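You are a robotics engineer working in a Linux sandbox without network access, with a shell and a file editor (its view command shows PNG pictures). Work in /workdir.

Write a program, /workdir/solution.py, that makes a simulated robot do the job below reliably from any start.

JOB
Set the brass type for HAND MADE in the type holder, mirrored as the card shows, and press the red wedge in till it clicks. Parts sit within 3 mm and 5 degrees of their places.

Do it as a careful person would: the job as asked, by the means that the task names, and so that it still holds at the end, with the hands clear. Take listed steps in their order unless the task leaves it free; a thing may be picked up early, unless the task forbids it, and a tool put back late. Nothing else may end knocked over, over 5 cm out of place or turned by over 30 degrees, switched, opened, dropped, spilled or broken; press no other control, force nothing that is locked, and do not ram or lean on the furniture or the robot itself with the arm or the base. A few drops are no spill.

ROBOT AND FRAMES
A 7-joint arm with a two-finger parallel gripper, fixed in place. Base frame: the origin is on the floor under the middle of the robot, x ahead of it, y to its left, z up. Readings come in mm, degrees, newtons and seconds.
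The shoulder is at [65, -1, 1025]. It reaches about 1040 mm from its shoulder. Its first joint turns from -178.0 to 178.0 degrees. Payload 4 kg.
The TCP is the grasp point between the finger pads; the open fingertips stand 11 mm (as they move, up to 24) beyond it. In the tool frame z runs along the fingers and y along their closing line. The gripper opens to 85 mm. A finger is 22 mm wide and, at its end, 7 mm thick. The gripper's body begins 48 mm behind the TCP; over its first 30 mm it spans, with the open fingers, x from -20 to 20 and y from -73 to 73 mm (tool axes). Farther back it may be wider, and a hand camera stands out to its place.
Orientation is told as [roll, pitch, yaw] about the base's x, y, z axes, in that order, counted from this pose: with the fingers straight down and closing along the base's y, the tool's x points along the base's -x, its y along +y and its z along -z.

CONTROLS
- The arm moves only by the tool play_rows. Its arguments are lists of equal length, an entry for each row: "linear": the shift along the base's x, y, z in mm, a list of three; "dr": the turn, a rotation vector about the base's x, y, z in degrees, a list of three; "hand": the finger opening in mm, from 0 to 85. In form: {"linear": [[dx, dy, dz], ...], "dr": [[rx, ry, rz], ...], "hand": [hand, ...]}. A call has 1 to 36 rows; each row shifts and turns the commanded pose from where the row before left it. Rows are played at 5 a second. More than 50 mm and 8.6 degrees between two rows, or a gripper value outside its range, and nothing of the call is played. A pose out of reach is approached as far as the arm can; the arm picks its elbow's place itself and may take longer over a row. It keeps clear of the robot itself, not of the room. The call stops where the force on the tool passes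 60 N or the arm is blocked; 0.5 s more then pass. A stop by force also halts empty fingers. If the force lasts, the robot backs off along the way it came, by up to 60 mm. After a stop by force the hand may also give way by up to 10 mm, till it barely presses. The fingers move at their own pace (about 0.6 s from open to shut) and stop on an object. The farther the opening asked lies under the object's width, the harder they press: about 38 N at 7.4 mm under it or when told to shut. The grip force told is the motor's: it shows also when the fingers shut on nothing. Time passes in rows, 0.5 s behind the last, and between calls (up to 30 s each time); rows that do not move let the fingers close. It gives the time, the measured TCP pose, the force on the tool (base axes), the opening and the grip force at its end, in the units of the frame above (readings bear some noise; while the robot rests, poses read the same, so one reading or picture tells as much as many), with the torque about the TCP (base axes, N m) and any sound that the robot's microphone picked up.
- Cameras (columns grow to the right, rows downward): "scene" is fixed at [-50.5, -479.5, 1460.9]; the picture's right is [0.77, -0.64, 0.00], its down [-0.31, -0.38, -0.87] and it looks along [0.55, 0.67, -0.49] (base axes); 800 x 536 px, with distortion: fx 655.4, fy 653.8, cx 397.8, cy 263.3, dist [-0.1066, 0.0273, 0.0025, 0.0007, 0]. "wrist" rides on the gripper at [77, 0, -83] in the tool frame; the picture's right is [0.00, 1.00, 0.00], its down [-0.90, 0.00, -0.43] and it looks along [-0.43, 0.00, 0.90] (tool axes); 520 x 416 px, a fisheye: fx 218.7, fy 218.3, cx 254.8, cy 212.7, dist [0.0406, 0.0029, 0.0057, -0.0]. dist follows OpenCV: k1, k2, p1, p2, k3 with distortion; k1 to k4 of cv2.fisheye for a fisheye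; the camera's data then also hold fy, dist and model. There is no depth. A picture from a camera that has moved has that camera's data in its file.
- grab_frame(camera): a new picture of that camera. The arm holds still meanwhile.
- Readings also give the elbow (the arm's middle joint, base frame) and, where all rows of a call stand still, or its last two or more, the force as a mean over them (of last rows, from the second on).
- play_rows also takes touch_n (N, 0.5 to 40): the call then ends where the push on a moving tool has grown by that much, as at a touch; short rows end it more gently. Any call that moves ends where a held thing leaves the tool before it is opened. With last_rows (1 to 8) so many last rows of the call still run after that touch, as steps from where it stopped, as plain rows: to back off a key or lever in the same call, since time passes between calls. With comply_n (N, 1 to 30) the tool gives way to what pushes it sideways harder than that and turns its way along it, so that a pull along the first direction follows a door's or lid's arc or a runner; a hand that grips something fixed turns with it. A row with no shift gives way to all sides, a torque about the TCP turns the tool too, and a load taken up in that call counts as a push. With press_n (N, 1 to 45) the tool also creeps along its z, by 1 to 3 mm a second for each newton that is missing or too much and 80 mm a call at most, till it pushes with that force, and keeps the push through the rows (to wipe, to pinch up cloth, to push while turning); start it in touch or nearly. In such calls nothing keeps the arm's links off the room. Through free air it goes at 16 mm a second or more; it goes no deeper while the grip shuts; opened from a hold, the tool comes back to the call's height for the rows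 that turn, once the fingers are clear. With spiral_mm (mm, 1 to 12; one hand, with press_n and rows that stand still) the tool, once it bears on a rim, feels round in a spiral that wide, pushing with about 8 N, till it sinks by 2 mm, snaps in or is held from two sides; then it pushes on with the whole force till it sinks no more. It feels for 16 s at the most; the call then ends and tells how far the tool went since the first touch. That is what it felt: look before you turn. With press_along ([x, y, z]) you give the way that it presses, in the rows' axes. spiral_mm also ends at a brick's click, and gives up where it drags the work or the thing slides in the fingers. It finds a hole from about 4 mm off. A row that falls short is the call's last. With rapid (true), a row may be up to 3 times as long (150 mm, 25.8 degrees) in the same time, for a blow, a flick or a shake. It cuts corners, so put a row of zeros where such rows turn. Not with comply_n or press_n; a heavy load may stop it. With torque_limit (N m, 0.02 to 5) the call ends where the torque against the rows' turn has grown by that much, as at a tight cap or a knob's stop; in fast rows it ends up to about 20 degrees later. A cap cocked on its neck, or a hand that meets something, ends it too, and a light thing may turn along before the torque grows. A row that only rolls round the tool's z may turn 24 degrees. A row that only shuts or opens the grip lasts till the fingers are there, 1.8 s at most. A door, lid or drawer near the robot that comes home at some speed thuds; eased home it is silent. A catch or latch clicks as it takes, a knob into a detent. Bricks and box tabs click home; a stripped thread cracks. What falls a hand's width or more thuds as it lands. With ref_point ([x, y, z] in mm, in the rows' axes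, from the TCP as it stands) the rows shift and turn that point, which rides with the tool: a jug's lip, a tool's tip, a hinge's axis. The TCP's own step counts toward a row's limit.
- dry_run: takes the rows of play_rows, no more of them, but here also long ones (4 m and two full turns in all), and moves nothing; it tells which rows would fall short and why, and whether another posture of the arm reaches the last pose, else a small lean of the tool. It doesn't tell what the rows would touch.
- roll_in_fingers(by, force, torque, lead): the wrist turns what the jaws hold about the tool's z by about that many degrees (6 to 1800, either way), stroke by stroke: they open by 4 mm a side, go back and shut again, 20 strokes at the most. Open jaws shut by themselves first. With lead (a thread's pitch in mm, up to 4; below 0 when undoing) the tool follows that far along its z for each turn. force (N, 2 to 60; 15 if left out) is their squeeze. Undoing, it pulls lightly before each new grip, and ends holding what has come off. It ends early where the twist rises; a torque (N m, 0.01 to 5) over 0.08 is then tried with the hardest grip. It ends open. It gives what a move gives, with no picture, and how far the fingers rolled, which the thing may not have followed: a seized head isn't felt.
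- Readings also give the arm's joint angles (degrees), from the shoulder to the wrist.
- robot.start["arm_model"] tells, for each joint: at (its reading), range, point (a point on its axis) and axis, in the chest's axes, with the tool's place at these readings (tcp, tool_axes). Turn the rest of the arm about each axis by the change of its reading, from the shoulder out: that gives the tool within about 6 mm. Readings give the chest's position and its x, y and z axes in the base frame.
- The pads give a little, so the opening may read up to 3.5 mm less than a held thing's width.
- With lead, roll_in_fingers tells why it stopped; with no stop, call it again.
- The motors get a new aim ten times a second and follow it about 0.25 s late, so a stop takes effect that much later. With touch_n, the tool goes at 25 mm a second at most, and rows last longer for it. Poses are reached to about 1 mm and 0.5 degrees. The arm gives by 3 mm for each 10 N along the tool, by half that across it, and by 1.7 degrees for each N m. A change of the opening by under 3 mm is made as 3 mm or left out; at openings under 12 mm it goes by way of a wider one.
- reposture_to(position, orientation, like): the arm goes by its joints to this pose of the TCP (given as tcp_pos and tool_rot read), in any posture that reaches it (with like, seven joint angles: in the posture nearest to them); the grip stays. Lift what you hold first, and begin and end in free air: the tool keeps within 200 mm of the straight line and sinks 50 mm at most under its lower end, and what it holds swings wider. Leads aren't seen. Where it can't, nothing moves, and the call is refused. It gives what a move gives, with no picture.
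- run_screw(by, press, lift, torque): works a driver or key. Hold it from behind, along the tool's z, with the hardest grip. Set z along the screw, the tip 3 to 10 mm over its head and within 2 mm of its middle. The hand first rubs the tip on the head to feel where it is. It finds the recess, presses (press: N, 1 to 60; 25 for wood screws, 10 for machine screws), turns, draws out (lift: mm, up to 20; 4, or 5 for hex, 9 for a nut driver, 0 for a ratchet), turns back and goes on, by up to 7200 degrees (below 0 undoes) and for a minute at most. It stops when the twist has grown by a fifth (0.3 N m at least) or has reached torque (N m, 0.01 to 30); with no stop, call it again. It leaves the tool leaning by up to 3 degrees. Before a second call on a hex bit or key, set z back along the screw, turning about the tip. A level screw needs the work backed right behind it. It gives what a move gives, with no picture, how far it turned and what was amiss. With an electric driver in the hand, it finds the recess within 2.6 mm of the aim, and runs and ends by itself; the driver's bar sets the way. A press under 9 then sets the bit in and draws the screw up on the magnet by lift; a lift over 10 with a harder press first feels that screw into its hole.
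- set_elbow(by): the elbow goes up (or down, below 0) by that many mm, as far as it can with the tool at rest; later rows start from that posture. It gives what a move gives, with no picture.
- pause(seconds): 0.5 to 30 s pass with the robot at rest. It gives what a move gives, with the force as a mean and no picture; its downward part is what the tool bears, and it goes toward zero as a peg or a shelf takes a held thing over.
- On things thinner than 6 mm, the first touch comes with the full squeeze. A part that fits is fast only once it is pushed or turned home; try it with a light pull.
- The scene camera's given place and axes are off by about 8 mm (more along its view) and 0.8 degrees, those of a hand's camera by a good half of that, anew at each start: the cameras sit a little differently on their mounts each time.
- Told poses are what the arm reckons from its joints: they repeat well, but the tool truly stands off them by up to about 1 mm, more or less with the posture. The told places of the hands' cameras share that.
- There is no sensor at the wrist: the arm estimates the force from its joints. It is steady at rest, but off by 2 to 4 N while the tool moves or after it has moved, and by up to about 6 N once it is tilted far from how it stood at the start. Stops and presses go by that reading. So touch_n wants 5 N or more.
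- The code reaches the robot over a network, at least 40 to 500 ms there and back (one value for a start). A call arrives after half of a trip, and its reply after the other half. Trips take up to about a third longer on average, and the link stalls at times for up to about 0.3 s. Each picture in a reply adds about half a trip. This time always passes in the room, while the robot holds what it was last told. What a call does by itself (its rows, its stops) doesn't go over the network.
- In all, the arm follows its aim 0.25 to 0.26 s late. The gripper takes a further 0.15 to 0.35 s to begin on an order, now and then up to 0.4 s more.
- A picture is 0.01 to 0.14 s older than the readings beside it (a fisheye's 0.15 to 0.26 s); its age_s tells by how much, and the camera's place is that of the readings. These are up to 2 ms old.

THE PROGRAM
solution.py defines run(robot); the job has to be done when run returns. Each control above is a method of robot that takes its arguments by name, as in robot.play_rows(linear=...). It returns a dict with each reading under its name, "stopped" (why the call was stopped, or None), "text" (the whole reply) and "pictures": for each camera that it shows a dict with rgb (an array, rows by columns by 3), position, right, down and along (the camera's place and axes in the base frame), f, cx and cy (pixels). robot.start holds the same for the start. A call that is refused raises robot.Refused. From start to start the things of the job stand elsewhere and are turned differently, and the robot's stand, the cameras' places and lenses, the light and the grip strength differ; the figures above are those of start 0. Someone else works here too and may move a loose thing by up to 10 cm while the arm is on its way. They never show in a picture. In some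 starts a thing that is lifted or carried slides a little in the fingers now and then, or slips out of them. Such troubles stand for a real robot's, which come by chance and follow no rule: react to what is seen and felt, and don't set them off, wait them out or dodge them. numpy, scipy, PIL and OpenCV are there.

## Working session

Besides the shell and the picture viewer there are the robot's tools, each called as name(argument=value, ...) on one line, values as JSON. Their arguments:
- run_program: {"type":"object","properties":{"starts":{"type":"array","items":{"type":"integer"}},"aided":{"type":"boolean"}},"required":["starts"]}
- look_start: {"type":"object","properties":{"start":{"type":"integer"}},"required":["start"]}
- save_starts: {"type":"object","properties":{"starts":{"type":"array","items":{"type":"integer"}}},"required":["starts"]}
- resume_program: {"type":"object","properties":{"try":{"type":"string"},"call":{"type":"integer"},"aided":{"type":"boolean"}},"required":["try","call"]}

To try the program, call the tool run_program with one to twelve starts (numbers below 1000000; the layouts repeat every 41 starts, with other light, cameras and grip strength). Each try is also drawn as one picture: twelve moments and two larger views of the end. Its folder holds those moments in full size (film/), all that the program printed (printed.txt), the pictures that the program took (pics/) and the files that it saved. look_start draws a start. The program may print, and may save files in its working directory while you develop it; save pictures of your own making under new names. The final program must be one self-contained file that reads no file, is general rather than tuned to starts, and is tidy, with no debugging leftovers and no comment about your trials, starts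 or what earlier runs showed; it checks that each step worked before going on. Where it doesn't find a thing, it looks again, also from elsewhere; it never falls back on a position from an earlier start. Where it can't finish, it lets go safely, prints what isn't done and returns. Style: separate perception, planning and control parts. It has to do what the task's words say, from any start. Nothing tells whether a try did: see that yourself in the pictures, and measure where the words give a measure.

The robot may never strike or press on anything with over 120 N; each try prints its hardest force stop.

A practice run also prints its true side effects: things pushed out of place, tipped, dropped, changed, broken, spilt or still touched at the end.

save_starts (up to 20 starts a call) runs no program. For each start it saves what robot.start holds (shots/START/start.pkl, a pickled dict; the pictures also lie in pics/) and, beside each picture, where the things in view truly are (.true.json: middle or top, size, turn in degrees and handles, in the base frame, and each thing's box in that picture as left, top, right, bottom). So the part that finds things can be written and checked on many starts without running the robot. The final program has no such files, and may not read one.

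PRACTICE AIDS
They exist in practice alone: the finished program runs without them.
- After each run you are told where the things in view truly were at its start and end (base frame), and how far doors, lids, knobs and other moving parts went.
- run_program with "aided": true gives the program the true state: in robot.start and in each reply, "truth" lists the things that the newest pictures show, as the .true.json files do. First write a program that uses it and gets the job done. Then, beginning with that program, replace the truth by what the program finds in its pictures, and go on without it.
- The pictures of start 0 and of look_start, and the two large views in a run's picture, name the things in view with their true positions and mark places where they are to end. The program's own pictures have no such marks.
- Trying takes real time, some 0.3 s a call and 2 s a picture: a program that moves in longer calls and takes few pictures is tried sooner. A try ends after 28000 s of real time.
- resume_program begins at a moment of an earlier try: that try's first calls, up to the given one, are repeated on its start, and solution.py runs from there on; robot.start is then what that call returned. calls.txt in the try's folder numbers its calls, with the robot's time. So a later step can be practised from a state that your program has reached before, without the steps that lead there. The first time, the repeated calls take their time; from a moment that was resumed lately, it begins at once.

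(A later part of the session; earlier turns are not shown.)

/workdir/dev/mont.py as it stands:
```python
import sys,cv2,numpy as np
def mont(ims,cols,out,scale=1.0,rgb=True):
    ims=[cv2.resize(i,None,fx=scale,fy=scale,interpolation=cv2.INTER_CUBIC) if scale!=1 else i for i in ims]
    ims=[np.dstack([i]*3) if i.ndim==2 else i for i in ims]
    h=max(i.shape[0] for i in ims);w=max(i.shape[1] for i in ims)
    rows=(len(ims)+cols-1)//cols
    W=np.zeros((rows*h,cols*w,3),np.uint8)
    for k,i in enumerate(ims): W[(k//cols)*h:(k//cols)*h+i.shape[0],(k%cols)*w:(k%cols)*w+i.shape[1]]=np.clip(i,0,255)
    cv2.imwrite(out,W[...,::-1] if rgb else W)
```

View /workdir/pics/a.png

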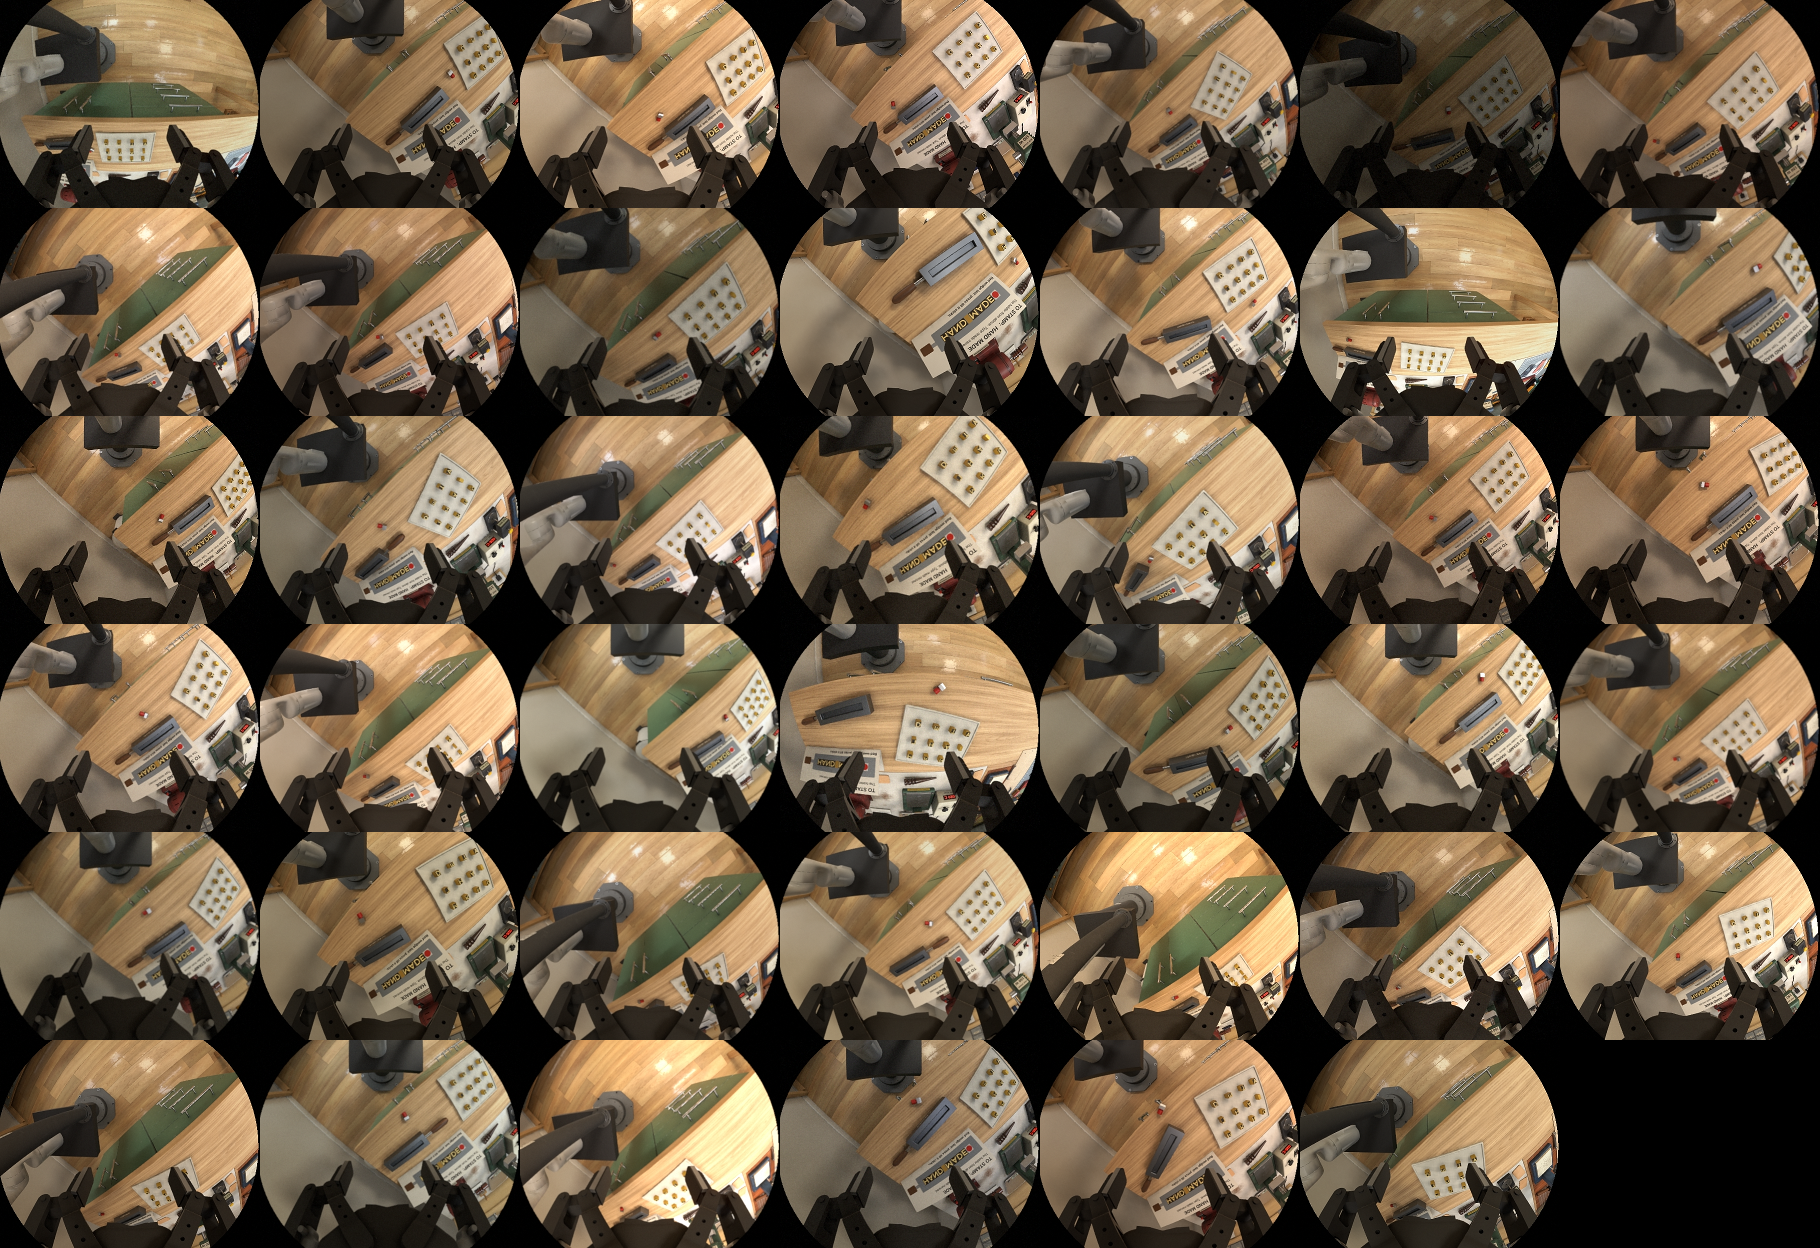

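View /workdir/pics/b.png

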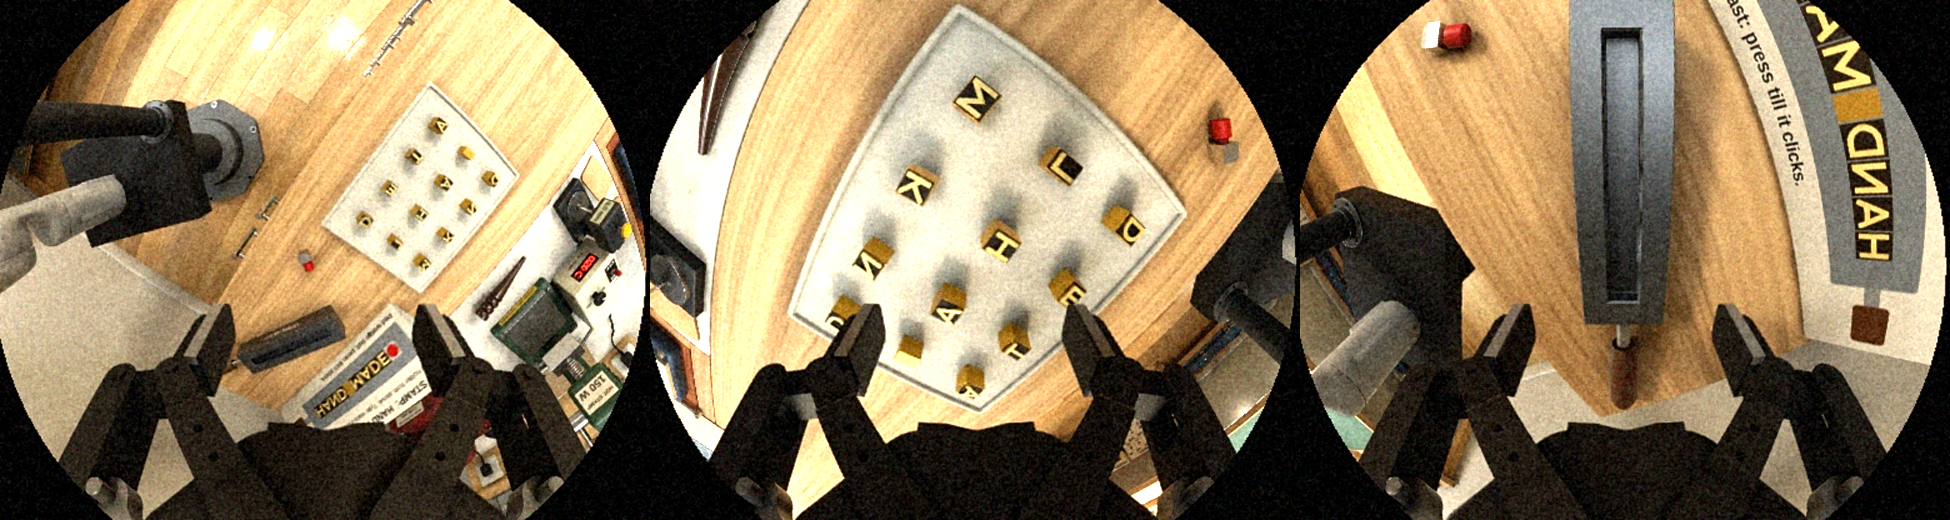

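run_program(starts=[37,32,23,28], aided=true)

```text
start 37: the program ran to its end; ended at 45 s after 32 calls; force stops 0; side effects: none; picture: runs/008_start37/film.png
truly, at the start (base frame, mm): type holder middle [452.0, 262.0, 903.0], turned -41.0 degrees; letter h type block middle [240.0, 486.0, 902.0], turned -35.0 degrees; letter a type block middle [120.0, 509.0, 902.0], turned 146.0 degrees; letter n type block middle [232.0, 564.0, 902.0], turned -42.0 degrees; letter d type block middle [247.0, 409.0, 902.0], turned -36.0 degrees; blank type block middle [155.0, 553.0, 900.0], turned -33.0 degrees; letter m type block middle [317.0, 497.0, 902.0], turned -41.0 degrees; letter a type block middle [197.0, 520.0, 902.0], turned -34.0 degrees; letter d type block middle [190.0, 597.0, 902.0], turned 139.0 degrees; letter e type block middle [205.0, 442.0, 902.0], turned 50.0 degrees; locking wedge middle [356.0, 246.0, 893.0], turned -179.0 degrees; letter t type block middle [163.0, 476.0, 902.0], turned -41.0 degrees; type tray middle [219.0, 503.0, 889.0], turned -38.0 degrees; letter l type block middle [282.0, 453.0, 902.0], turned 144.0 degrees; letter k type block middle [274.0, 530.0, 902.0], turned -34.0 degrees
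truly, at the end (base frame, mm): type holder middle [452.0, 262.0, 903.0], turned -41.0 degrees; letter h type block middle [240.0, 486.0, 902.0], turned -35.0 degrees; letter a type block middle [120.0, 509.0, 902.0], turned 146.0 degrees; letter n type block middle [232.0, 564.0, 902.0], turned -42.0 degrees; letter d type block middle [247.0, 409.0, 902.0], turned -36.0 degrees; blank type block middle [155.0, 553.0, 900.0], turned -33.0 degrees; letter m type block middle [317.0, 497.0, 902.0], turned -41.0 degrees; letter a type block middle [197.0, 520.0, 902.0], turned -34.0 degrees; letter d type block middle [190.0, 597.0, 902.0], turned 139.0 degrees; letter e type block middle [205.0, 442.0, 902.0], turned 50.0 degrees; locking wedge middle [356.0, 246.0, 893.0], turned -179.0 degrees; setting card middle [563.0, 323.0, 945.0], turned -45.0 degrees; letter l type block middle [282.0, 453.0, 902.0], turned 144.0 degrees; type tray middle [219.0, 503.0, 889.0], turned -38.0 degrees; letter t type block middle [163.0, 476.0, 902.0], turned -41.0 degrees; burnisher switch middle [744.0, 426.0, 956.0], turned to -0.0 degrees (shut 0.0, open 50.0)
truly, parts that move: gauge lift key slides from 0 (shut) to 16 (open) mm: -0 at the start, -0 to -0 on the way, -0 at the end; burnisher switch turns from 0 (shut) to 50 (open) degrees: -0 at the start, -0 to -0 on the way, -0 at the end

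start 32: the program ran to its end; ended at 48 s after 32 calls; force stops 0; side effects: none; picture: runs/008_start32/film.png
truly, at the start (base frame, mm): type holder middle [416.0, 414.0, 903.0], turned -40.0 degrees; letter h type block middle [216.0, 625.0, 902.0], turned -39.0 degrees; letter a type block middle [98.0, 656.0, 902.0], turned 142.0 degrees; letter n type block middle [213.0, 702.0, 902.0], turned -46.0 degrees; letter d type block middle [218.0, 547.0, 902.0], turned -40.0 degrees; blank type block middle [136.0, 697.0, 900.0], turned -37.0 degrees; letter m type block middle [293.0, 630.0, 902.0], turned -45.0 degrees; letter a type block middle [176.0, 661.0, 902.0], turned -38.0 degrees; letter d type block middle [173.0, 739.0, 902.0], turned 135.0 degrees; letter e type block middle [178.0, 583.0, 902.0], turned 46.0 degrees; locking wedge middle [286.0, 408.0, 893.0], turned 126.0 degrees; letter t type block middle [138.0, 619.0, 902.0], turned -45.0 degrees
truly, at the end (base frame, mm): type holder middle [416.0, 414.0, 903.0], turned -40.0 degrees; letter h type block middle [216.0, 625.0, 902.0], turned -39.0 degrees; letter a type block middle [98.0, 656.0, 902.0], turned 142.0 degrees; letter n type block middle [213.0, 702.0, 902.0], turned -46.0 degrees; letter d type block middle [218.0, 547.0, 902.0], turned -40.0 degrees; blank type block middle [136.0, 697.0, 900.0], turned -37.0 degrees; letter m type block middle [293.0, 630.0, 902.0], turned -45.0 degrees; letter a type block middle [176.0, 661.0, 902.0], turned -38.0 degrees; letter d type block middle [173.0, 739.0, 902.0], turned 135.0 degrees; letter e type block middle [178.0, 583.0, 902.0], turned 46.0 degrees; locking wedge middle [286.0, 408.0, 893.0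], turned 126.0 degrees; setting card middle [528.0, 500.0, 945.0], turned -45.0 degrees; letter l type block middle [256.0, 588.0, 902.0], turned 140.0 degrees; letter k type block middle [253.0, 666.0, 902.0], turned -38.0 degrees; type tray middle [196.0, 643.0, 889.0], turned -42.0 degrees; letter t type block middle [138.0, 619.0, 902.0], turned -45.0 degrees

start 23: the program ran to its end; ended at 46 s after 32 calls; force stops 0; side effects: none; picture: runs/008_start23/film.png
truly, at the start (base frame, mm): type holder middle [597.0, 263.0, 903.0], turned -54.0 degrees; letter h type block middle [362.0, 534.0, 902.0], turned -31.0 degrees; letter a type block middle [241.0, 548.0, 902.0], turned 150.0 degrees; letter n type block middle [348.0, 611.0, 902.0], turned -38.0 degrees; letter d type block middle [375.0, 457.0, 902.0], turned -32.0 degrees; blank type block middle [272.0, 594.0, 900.0], turned -29.0 degrees; letter m type block middle [438.0, 550.0, 902.0], turned -37.0 degrees; letter a type block middle [317.0, 564.0, 902.0], turned -30.0 degrees; letter d type block middle [304.0, 641.0, 902.0], turned 143.0 degrees; letter e type block middle [330.0, 488.0, 902.0], turned 54.0 degrees; locking wedge middle [426.0, 383.0, 893.0], turned -143.0 degrees
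truly, at the end (base frame, mm): type holder middle [597.0, 263.0, 903.0], turned -54.0 degrees; letter h type block middle [362.0, 534.0, 902.0], turned -31.0 degrees; letter a type block middle [241.0, 548.0, 902.0], turned 150.0 degrees; letter n type block middle [348.0, 611.0, 902.0], turned -38.0 degrees; letter d type block middle [375.0, 457.0, 902.0], turned -32.0 degrees; blank type block middle [272.0, 594.0, 900.0], turned -29.0 degrees; letter m type block middle [438.0, 550.0, 902.0], turned -37.0 degrees; letter a type block middle [317.0, 564.0, 902.0], turned -30.0 degrees; letter d type block middle [304.0, 641.0, 902.0], turned 143.0 degrees; letter e type block middle [330.0, 488.0, 902.0], turned 54.0 degrees; locking wedge middle [426.0, 383.0, 893.0], turned -143.0 degrees; setting card middle [669.0, 359.0, 945.0], turned -45.0 degrees; letter l type block middle [407.0, 504.0, 902.0], turned 148.0 degrees; letter t type block middle [286.0, 518.0, 902.0], turned -37.0 degrees; type tray middle [339.0, 549.0, 889.0], turned -34.0 degrees; letter k type block middle [393.0, 580.0, 902.0], turned -30.0 degrees
truly, parts that move: burnisher switch turns from 0 (shut) to 50 (open) degrees: -0 at the start, -0 to -0 on the way, -0 at the end

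start 28: the program ran to its end; ended at 49 s after 32 calls; force stops 0; side effects: none; picture: runs/008_start28/film.png
truly, at the start (base frame, mm): type holder middle [510.0, 223.0, 903.0], turned -50.0 degrees; letter h type block middle [291.0, 472.0, 902.0], turned -25.0 degrees; letter a type block middle [170.0, 474.0, 902.0], turned 156.0 degrees; letter n type block middle [270.0, 547.0, 902.0], turned -32.0 degrees; letter d type block middle [312.0, 397.0, 902.0], turned -26.0 degrees; blank type block middle [196.0, 523.0, 900.0], turned -23.0 degrees; letter m type block middle [365.0, 495.0, 902.0], turned -31.0 degrees; letter a type block middle [244.0, 497.0, 902.0], turned -24.0 degrees; letter d type block middle [223.0, 572.0, 902.0], turned 149.0 degrees; letter e type block middle [264.0, 422.0, 902.0], turned 60.0 degrees; locking wedge middle [364.0, 173.0, 893.0], turned -56.0 degrees; setting card middle [599.0, 288.0, 945.0], turned -45.0 degrees; letter l type block middle [339.0, 446.0, 902.0], turned 154.0 degrees
truly, at the end (base frame, mm): type holder middle [510.0, 223.0, 903.0], turned -50.0 degrees; letter h type block middle [291.0, 472.0, 902.0], turned -25.0 degrees; letter a type block middle [170.0, 474.0, 902.0], turned 156.0 degrees; letter n type block middle [270.0, 547.0, 902.0], turned -32.0 degrees; letter d type block middle [312.0, 397.0, 902.0], turned -26.0 degrees; blank type block middle [196.0, 523.0, 900.0], turned -23.0 degrees; letter m type block middle [365.0, 495.0, 902.0], turned -31.0 degrees; letter a type block middle [244.0, 497.0, 902.0], turned -24.0 degrees; letter d type block middle [223.0, 572.0, 902.0], turned 149.0 degrees; letter e type block middle [264.0, 422.0,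 902.0], turned 60.0 degrees; locking wedge middle [364.0, 173.0, 893.0], turned -56.0 degrees; setting card middle [599.0, 288.0, 945.0], turned -45.0 degrees; letter l type block middle [339.0, 446.0, 902.0], turned 154.0 degrees; letter t type block middle [217.0, 448.0, 902.0], turned -31.0 degrees; luggage tag blank middle [569.0, 470.0, 887.0], turned 47.0 degrees; type tray middle [267.0, 484.0, 889.0], turned -28.0 degrees
truly, parts that move: gauge lift key slides from 0 (shut) to 16 (open) mm: -0 at the start, -0 to -0 on the way, -0 at the end; burnisher switch turns from 0 (shut) to 50 (open) degrees: -0 at the start, -0 to -0 on the way, -0 at the end
```

```bash
cd /workdir; cat > dev/data.py <<'E'
import pickle,glob,numpy as np
def load(i):
    f=sorted(glob.glob(f'/workdir/runs/00[78]_start{i}/log.pkl'))[-1]
    L=pickle.load(open(f,'rb'))
    D={l[0]:(l[1]['pictures']['wrist'],l[2]) for l in L[:-1]}
    return D,L[-1][1],L[-1][2]
STARTS=[0,2,5,10,15,24,31,39,37,32,23,28]
E
python3 -c "
import pickle,sys; sys.path.insert(0,'dev')
from mont import *; from cam import *; from data import *
ims=[]
for i in (37,32,23,28):
    D,T,S=load(i); ims+=[D[k][0]['rgb'] for k in ('s0','t5','h1','w0')]
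mont(ims,4,'pics/a.png',0.9)
"
```

```text
(no output)
```

View /workdir/pics/a.png

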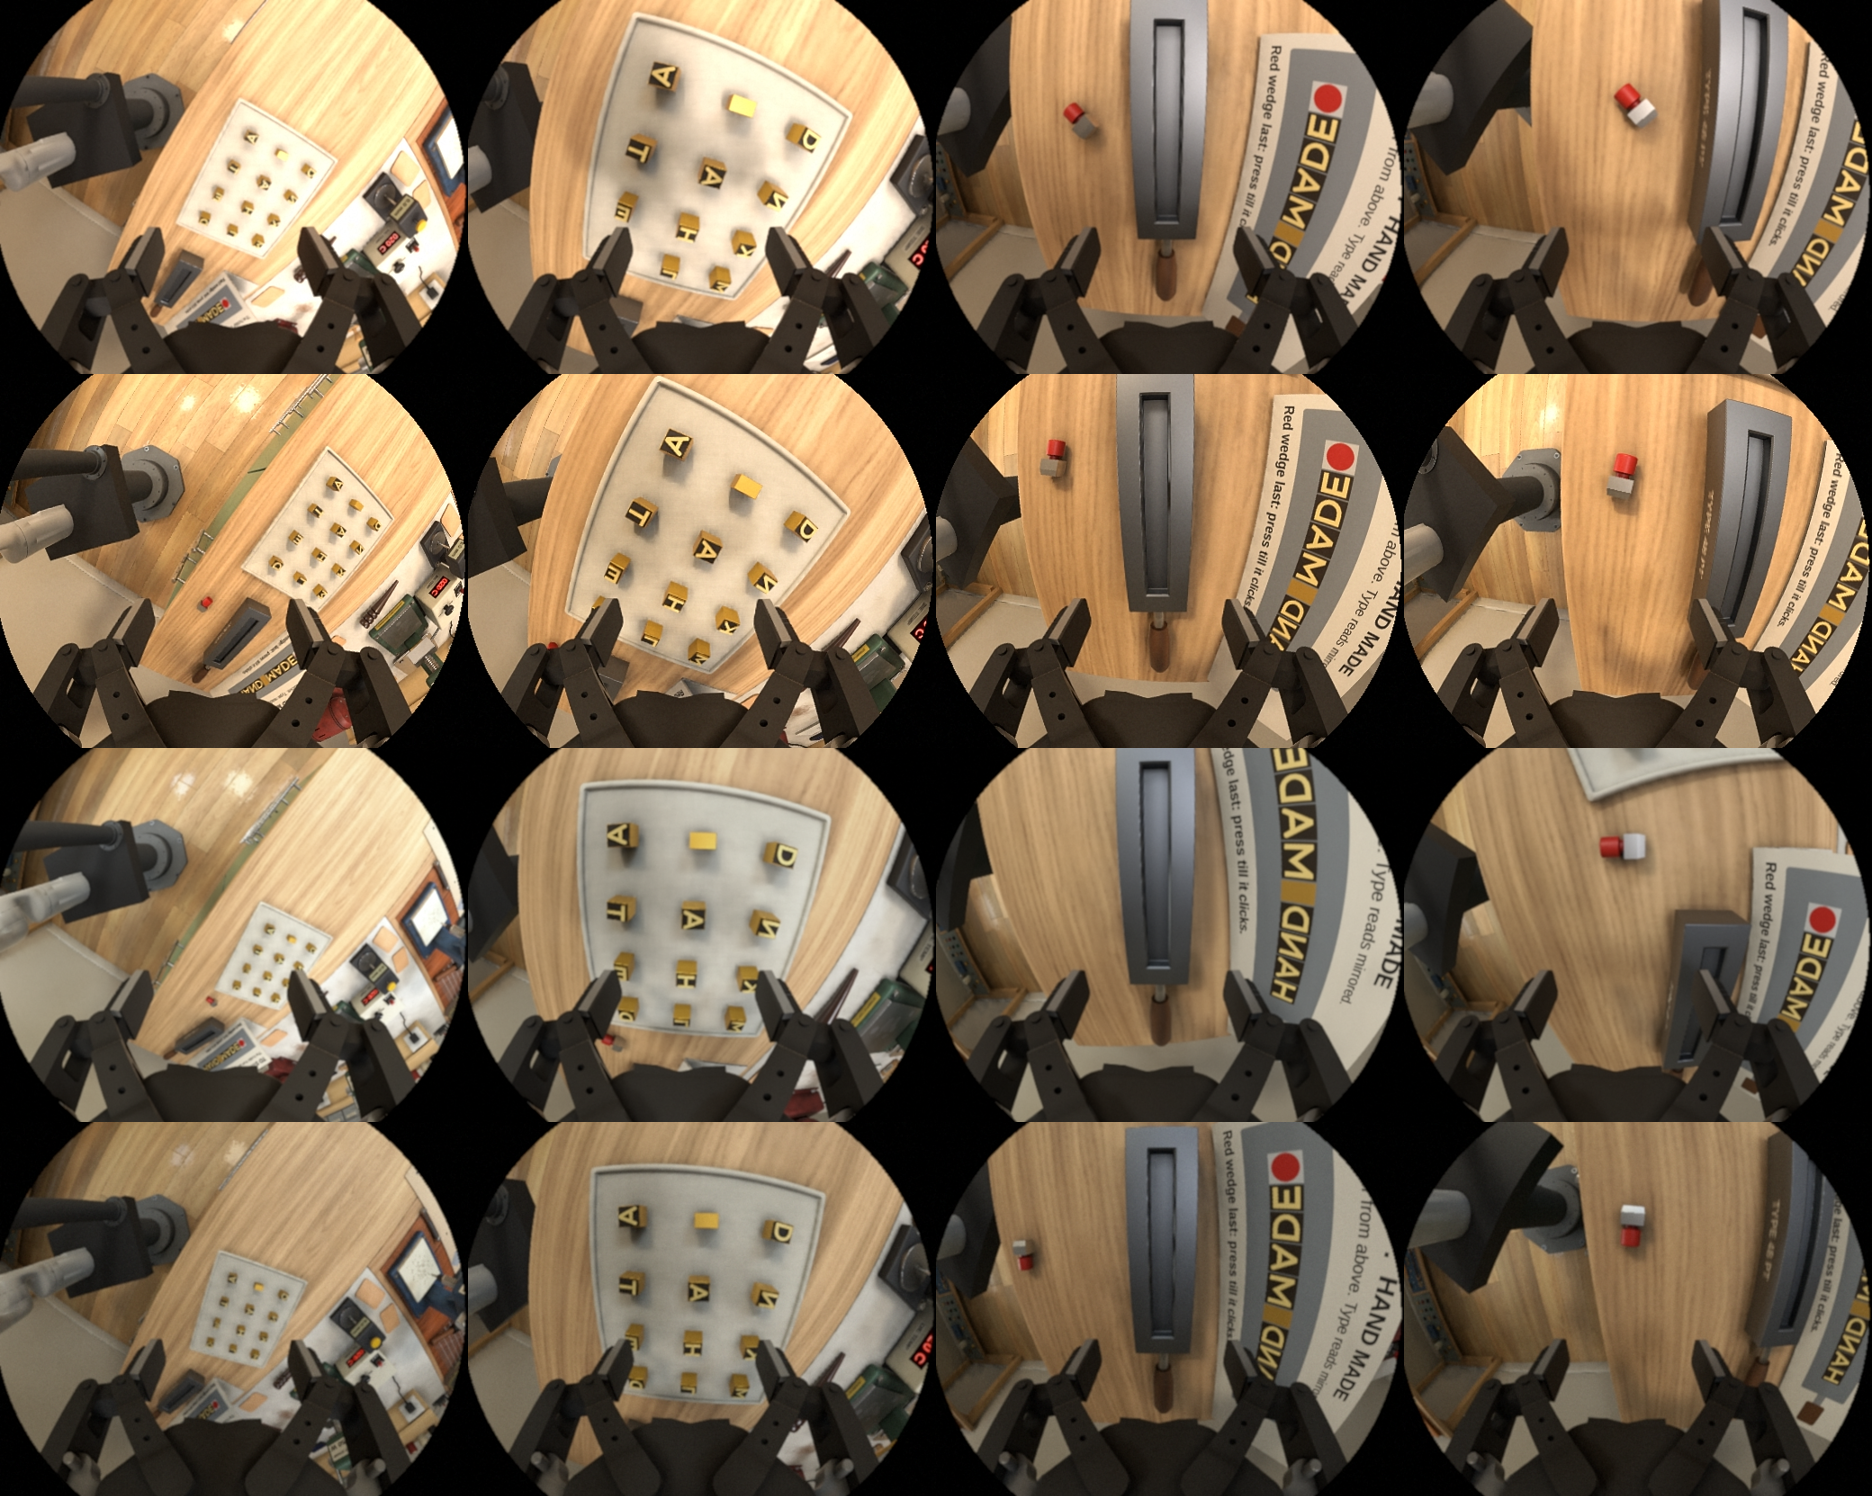

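```bash
cd /workdir; python3 -c "
import pickle,sys; sys.path.insert(0,'dev')
from mont import *; from cam import *; from data import *
ims=[]
for i,k in ((5,'s0'),(37,'s0'),(23,'t5'),(5,'h1')):
    D,T,S=load(i); im=D[k][0]['rgb'].astype(np.float32)
    g=cv2.GaussianBlur(im,(0,0),0.8); off=0.04*np.median(im[20:230,100:420]); l=np.log(g+off+1)
    b=2*l[...,1]-l[...,0]-l[...,2]; w=l[...,0]-l[...,2]
    cm=lambda x,lo,hi: cv2.applyColorMap(np.clip((x-lo)/(hi-lo)*255,0,255).astype(np.uint8),cv2.COLORMAP_TURBO)[...,::-1]
    ims+=[(im*140/np.median(im[20:230,100:420]))[:330],cm(b,-0.6,0.8)[:330],cm(w,-0.3,1.2)[:330]]
mont(ims,3,'pics/a.png',1.1)
"
```

```text
(no output)
```

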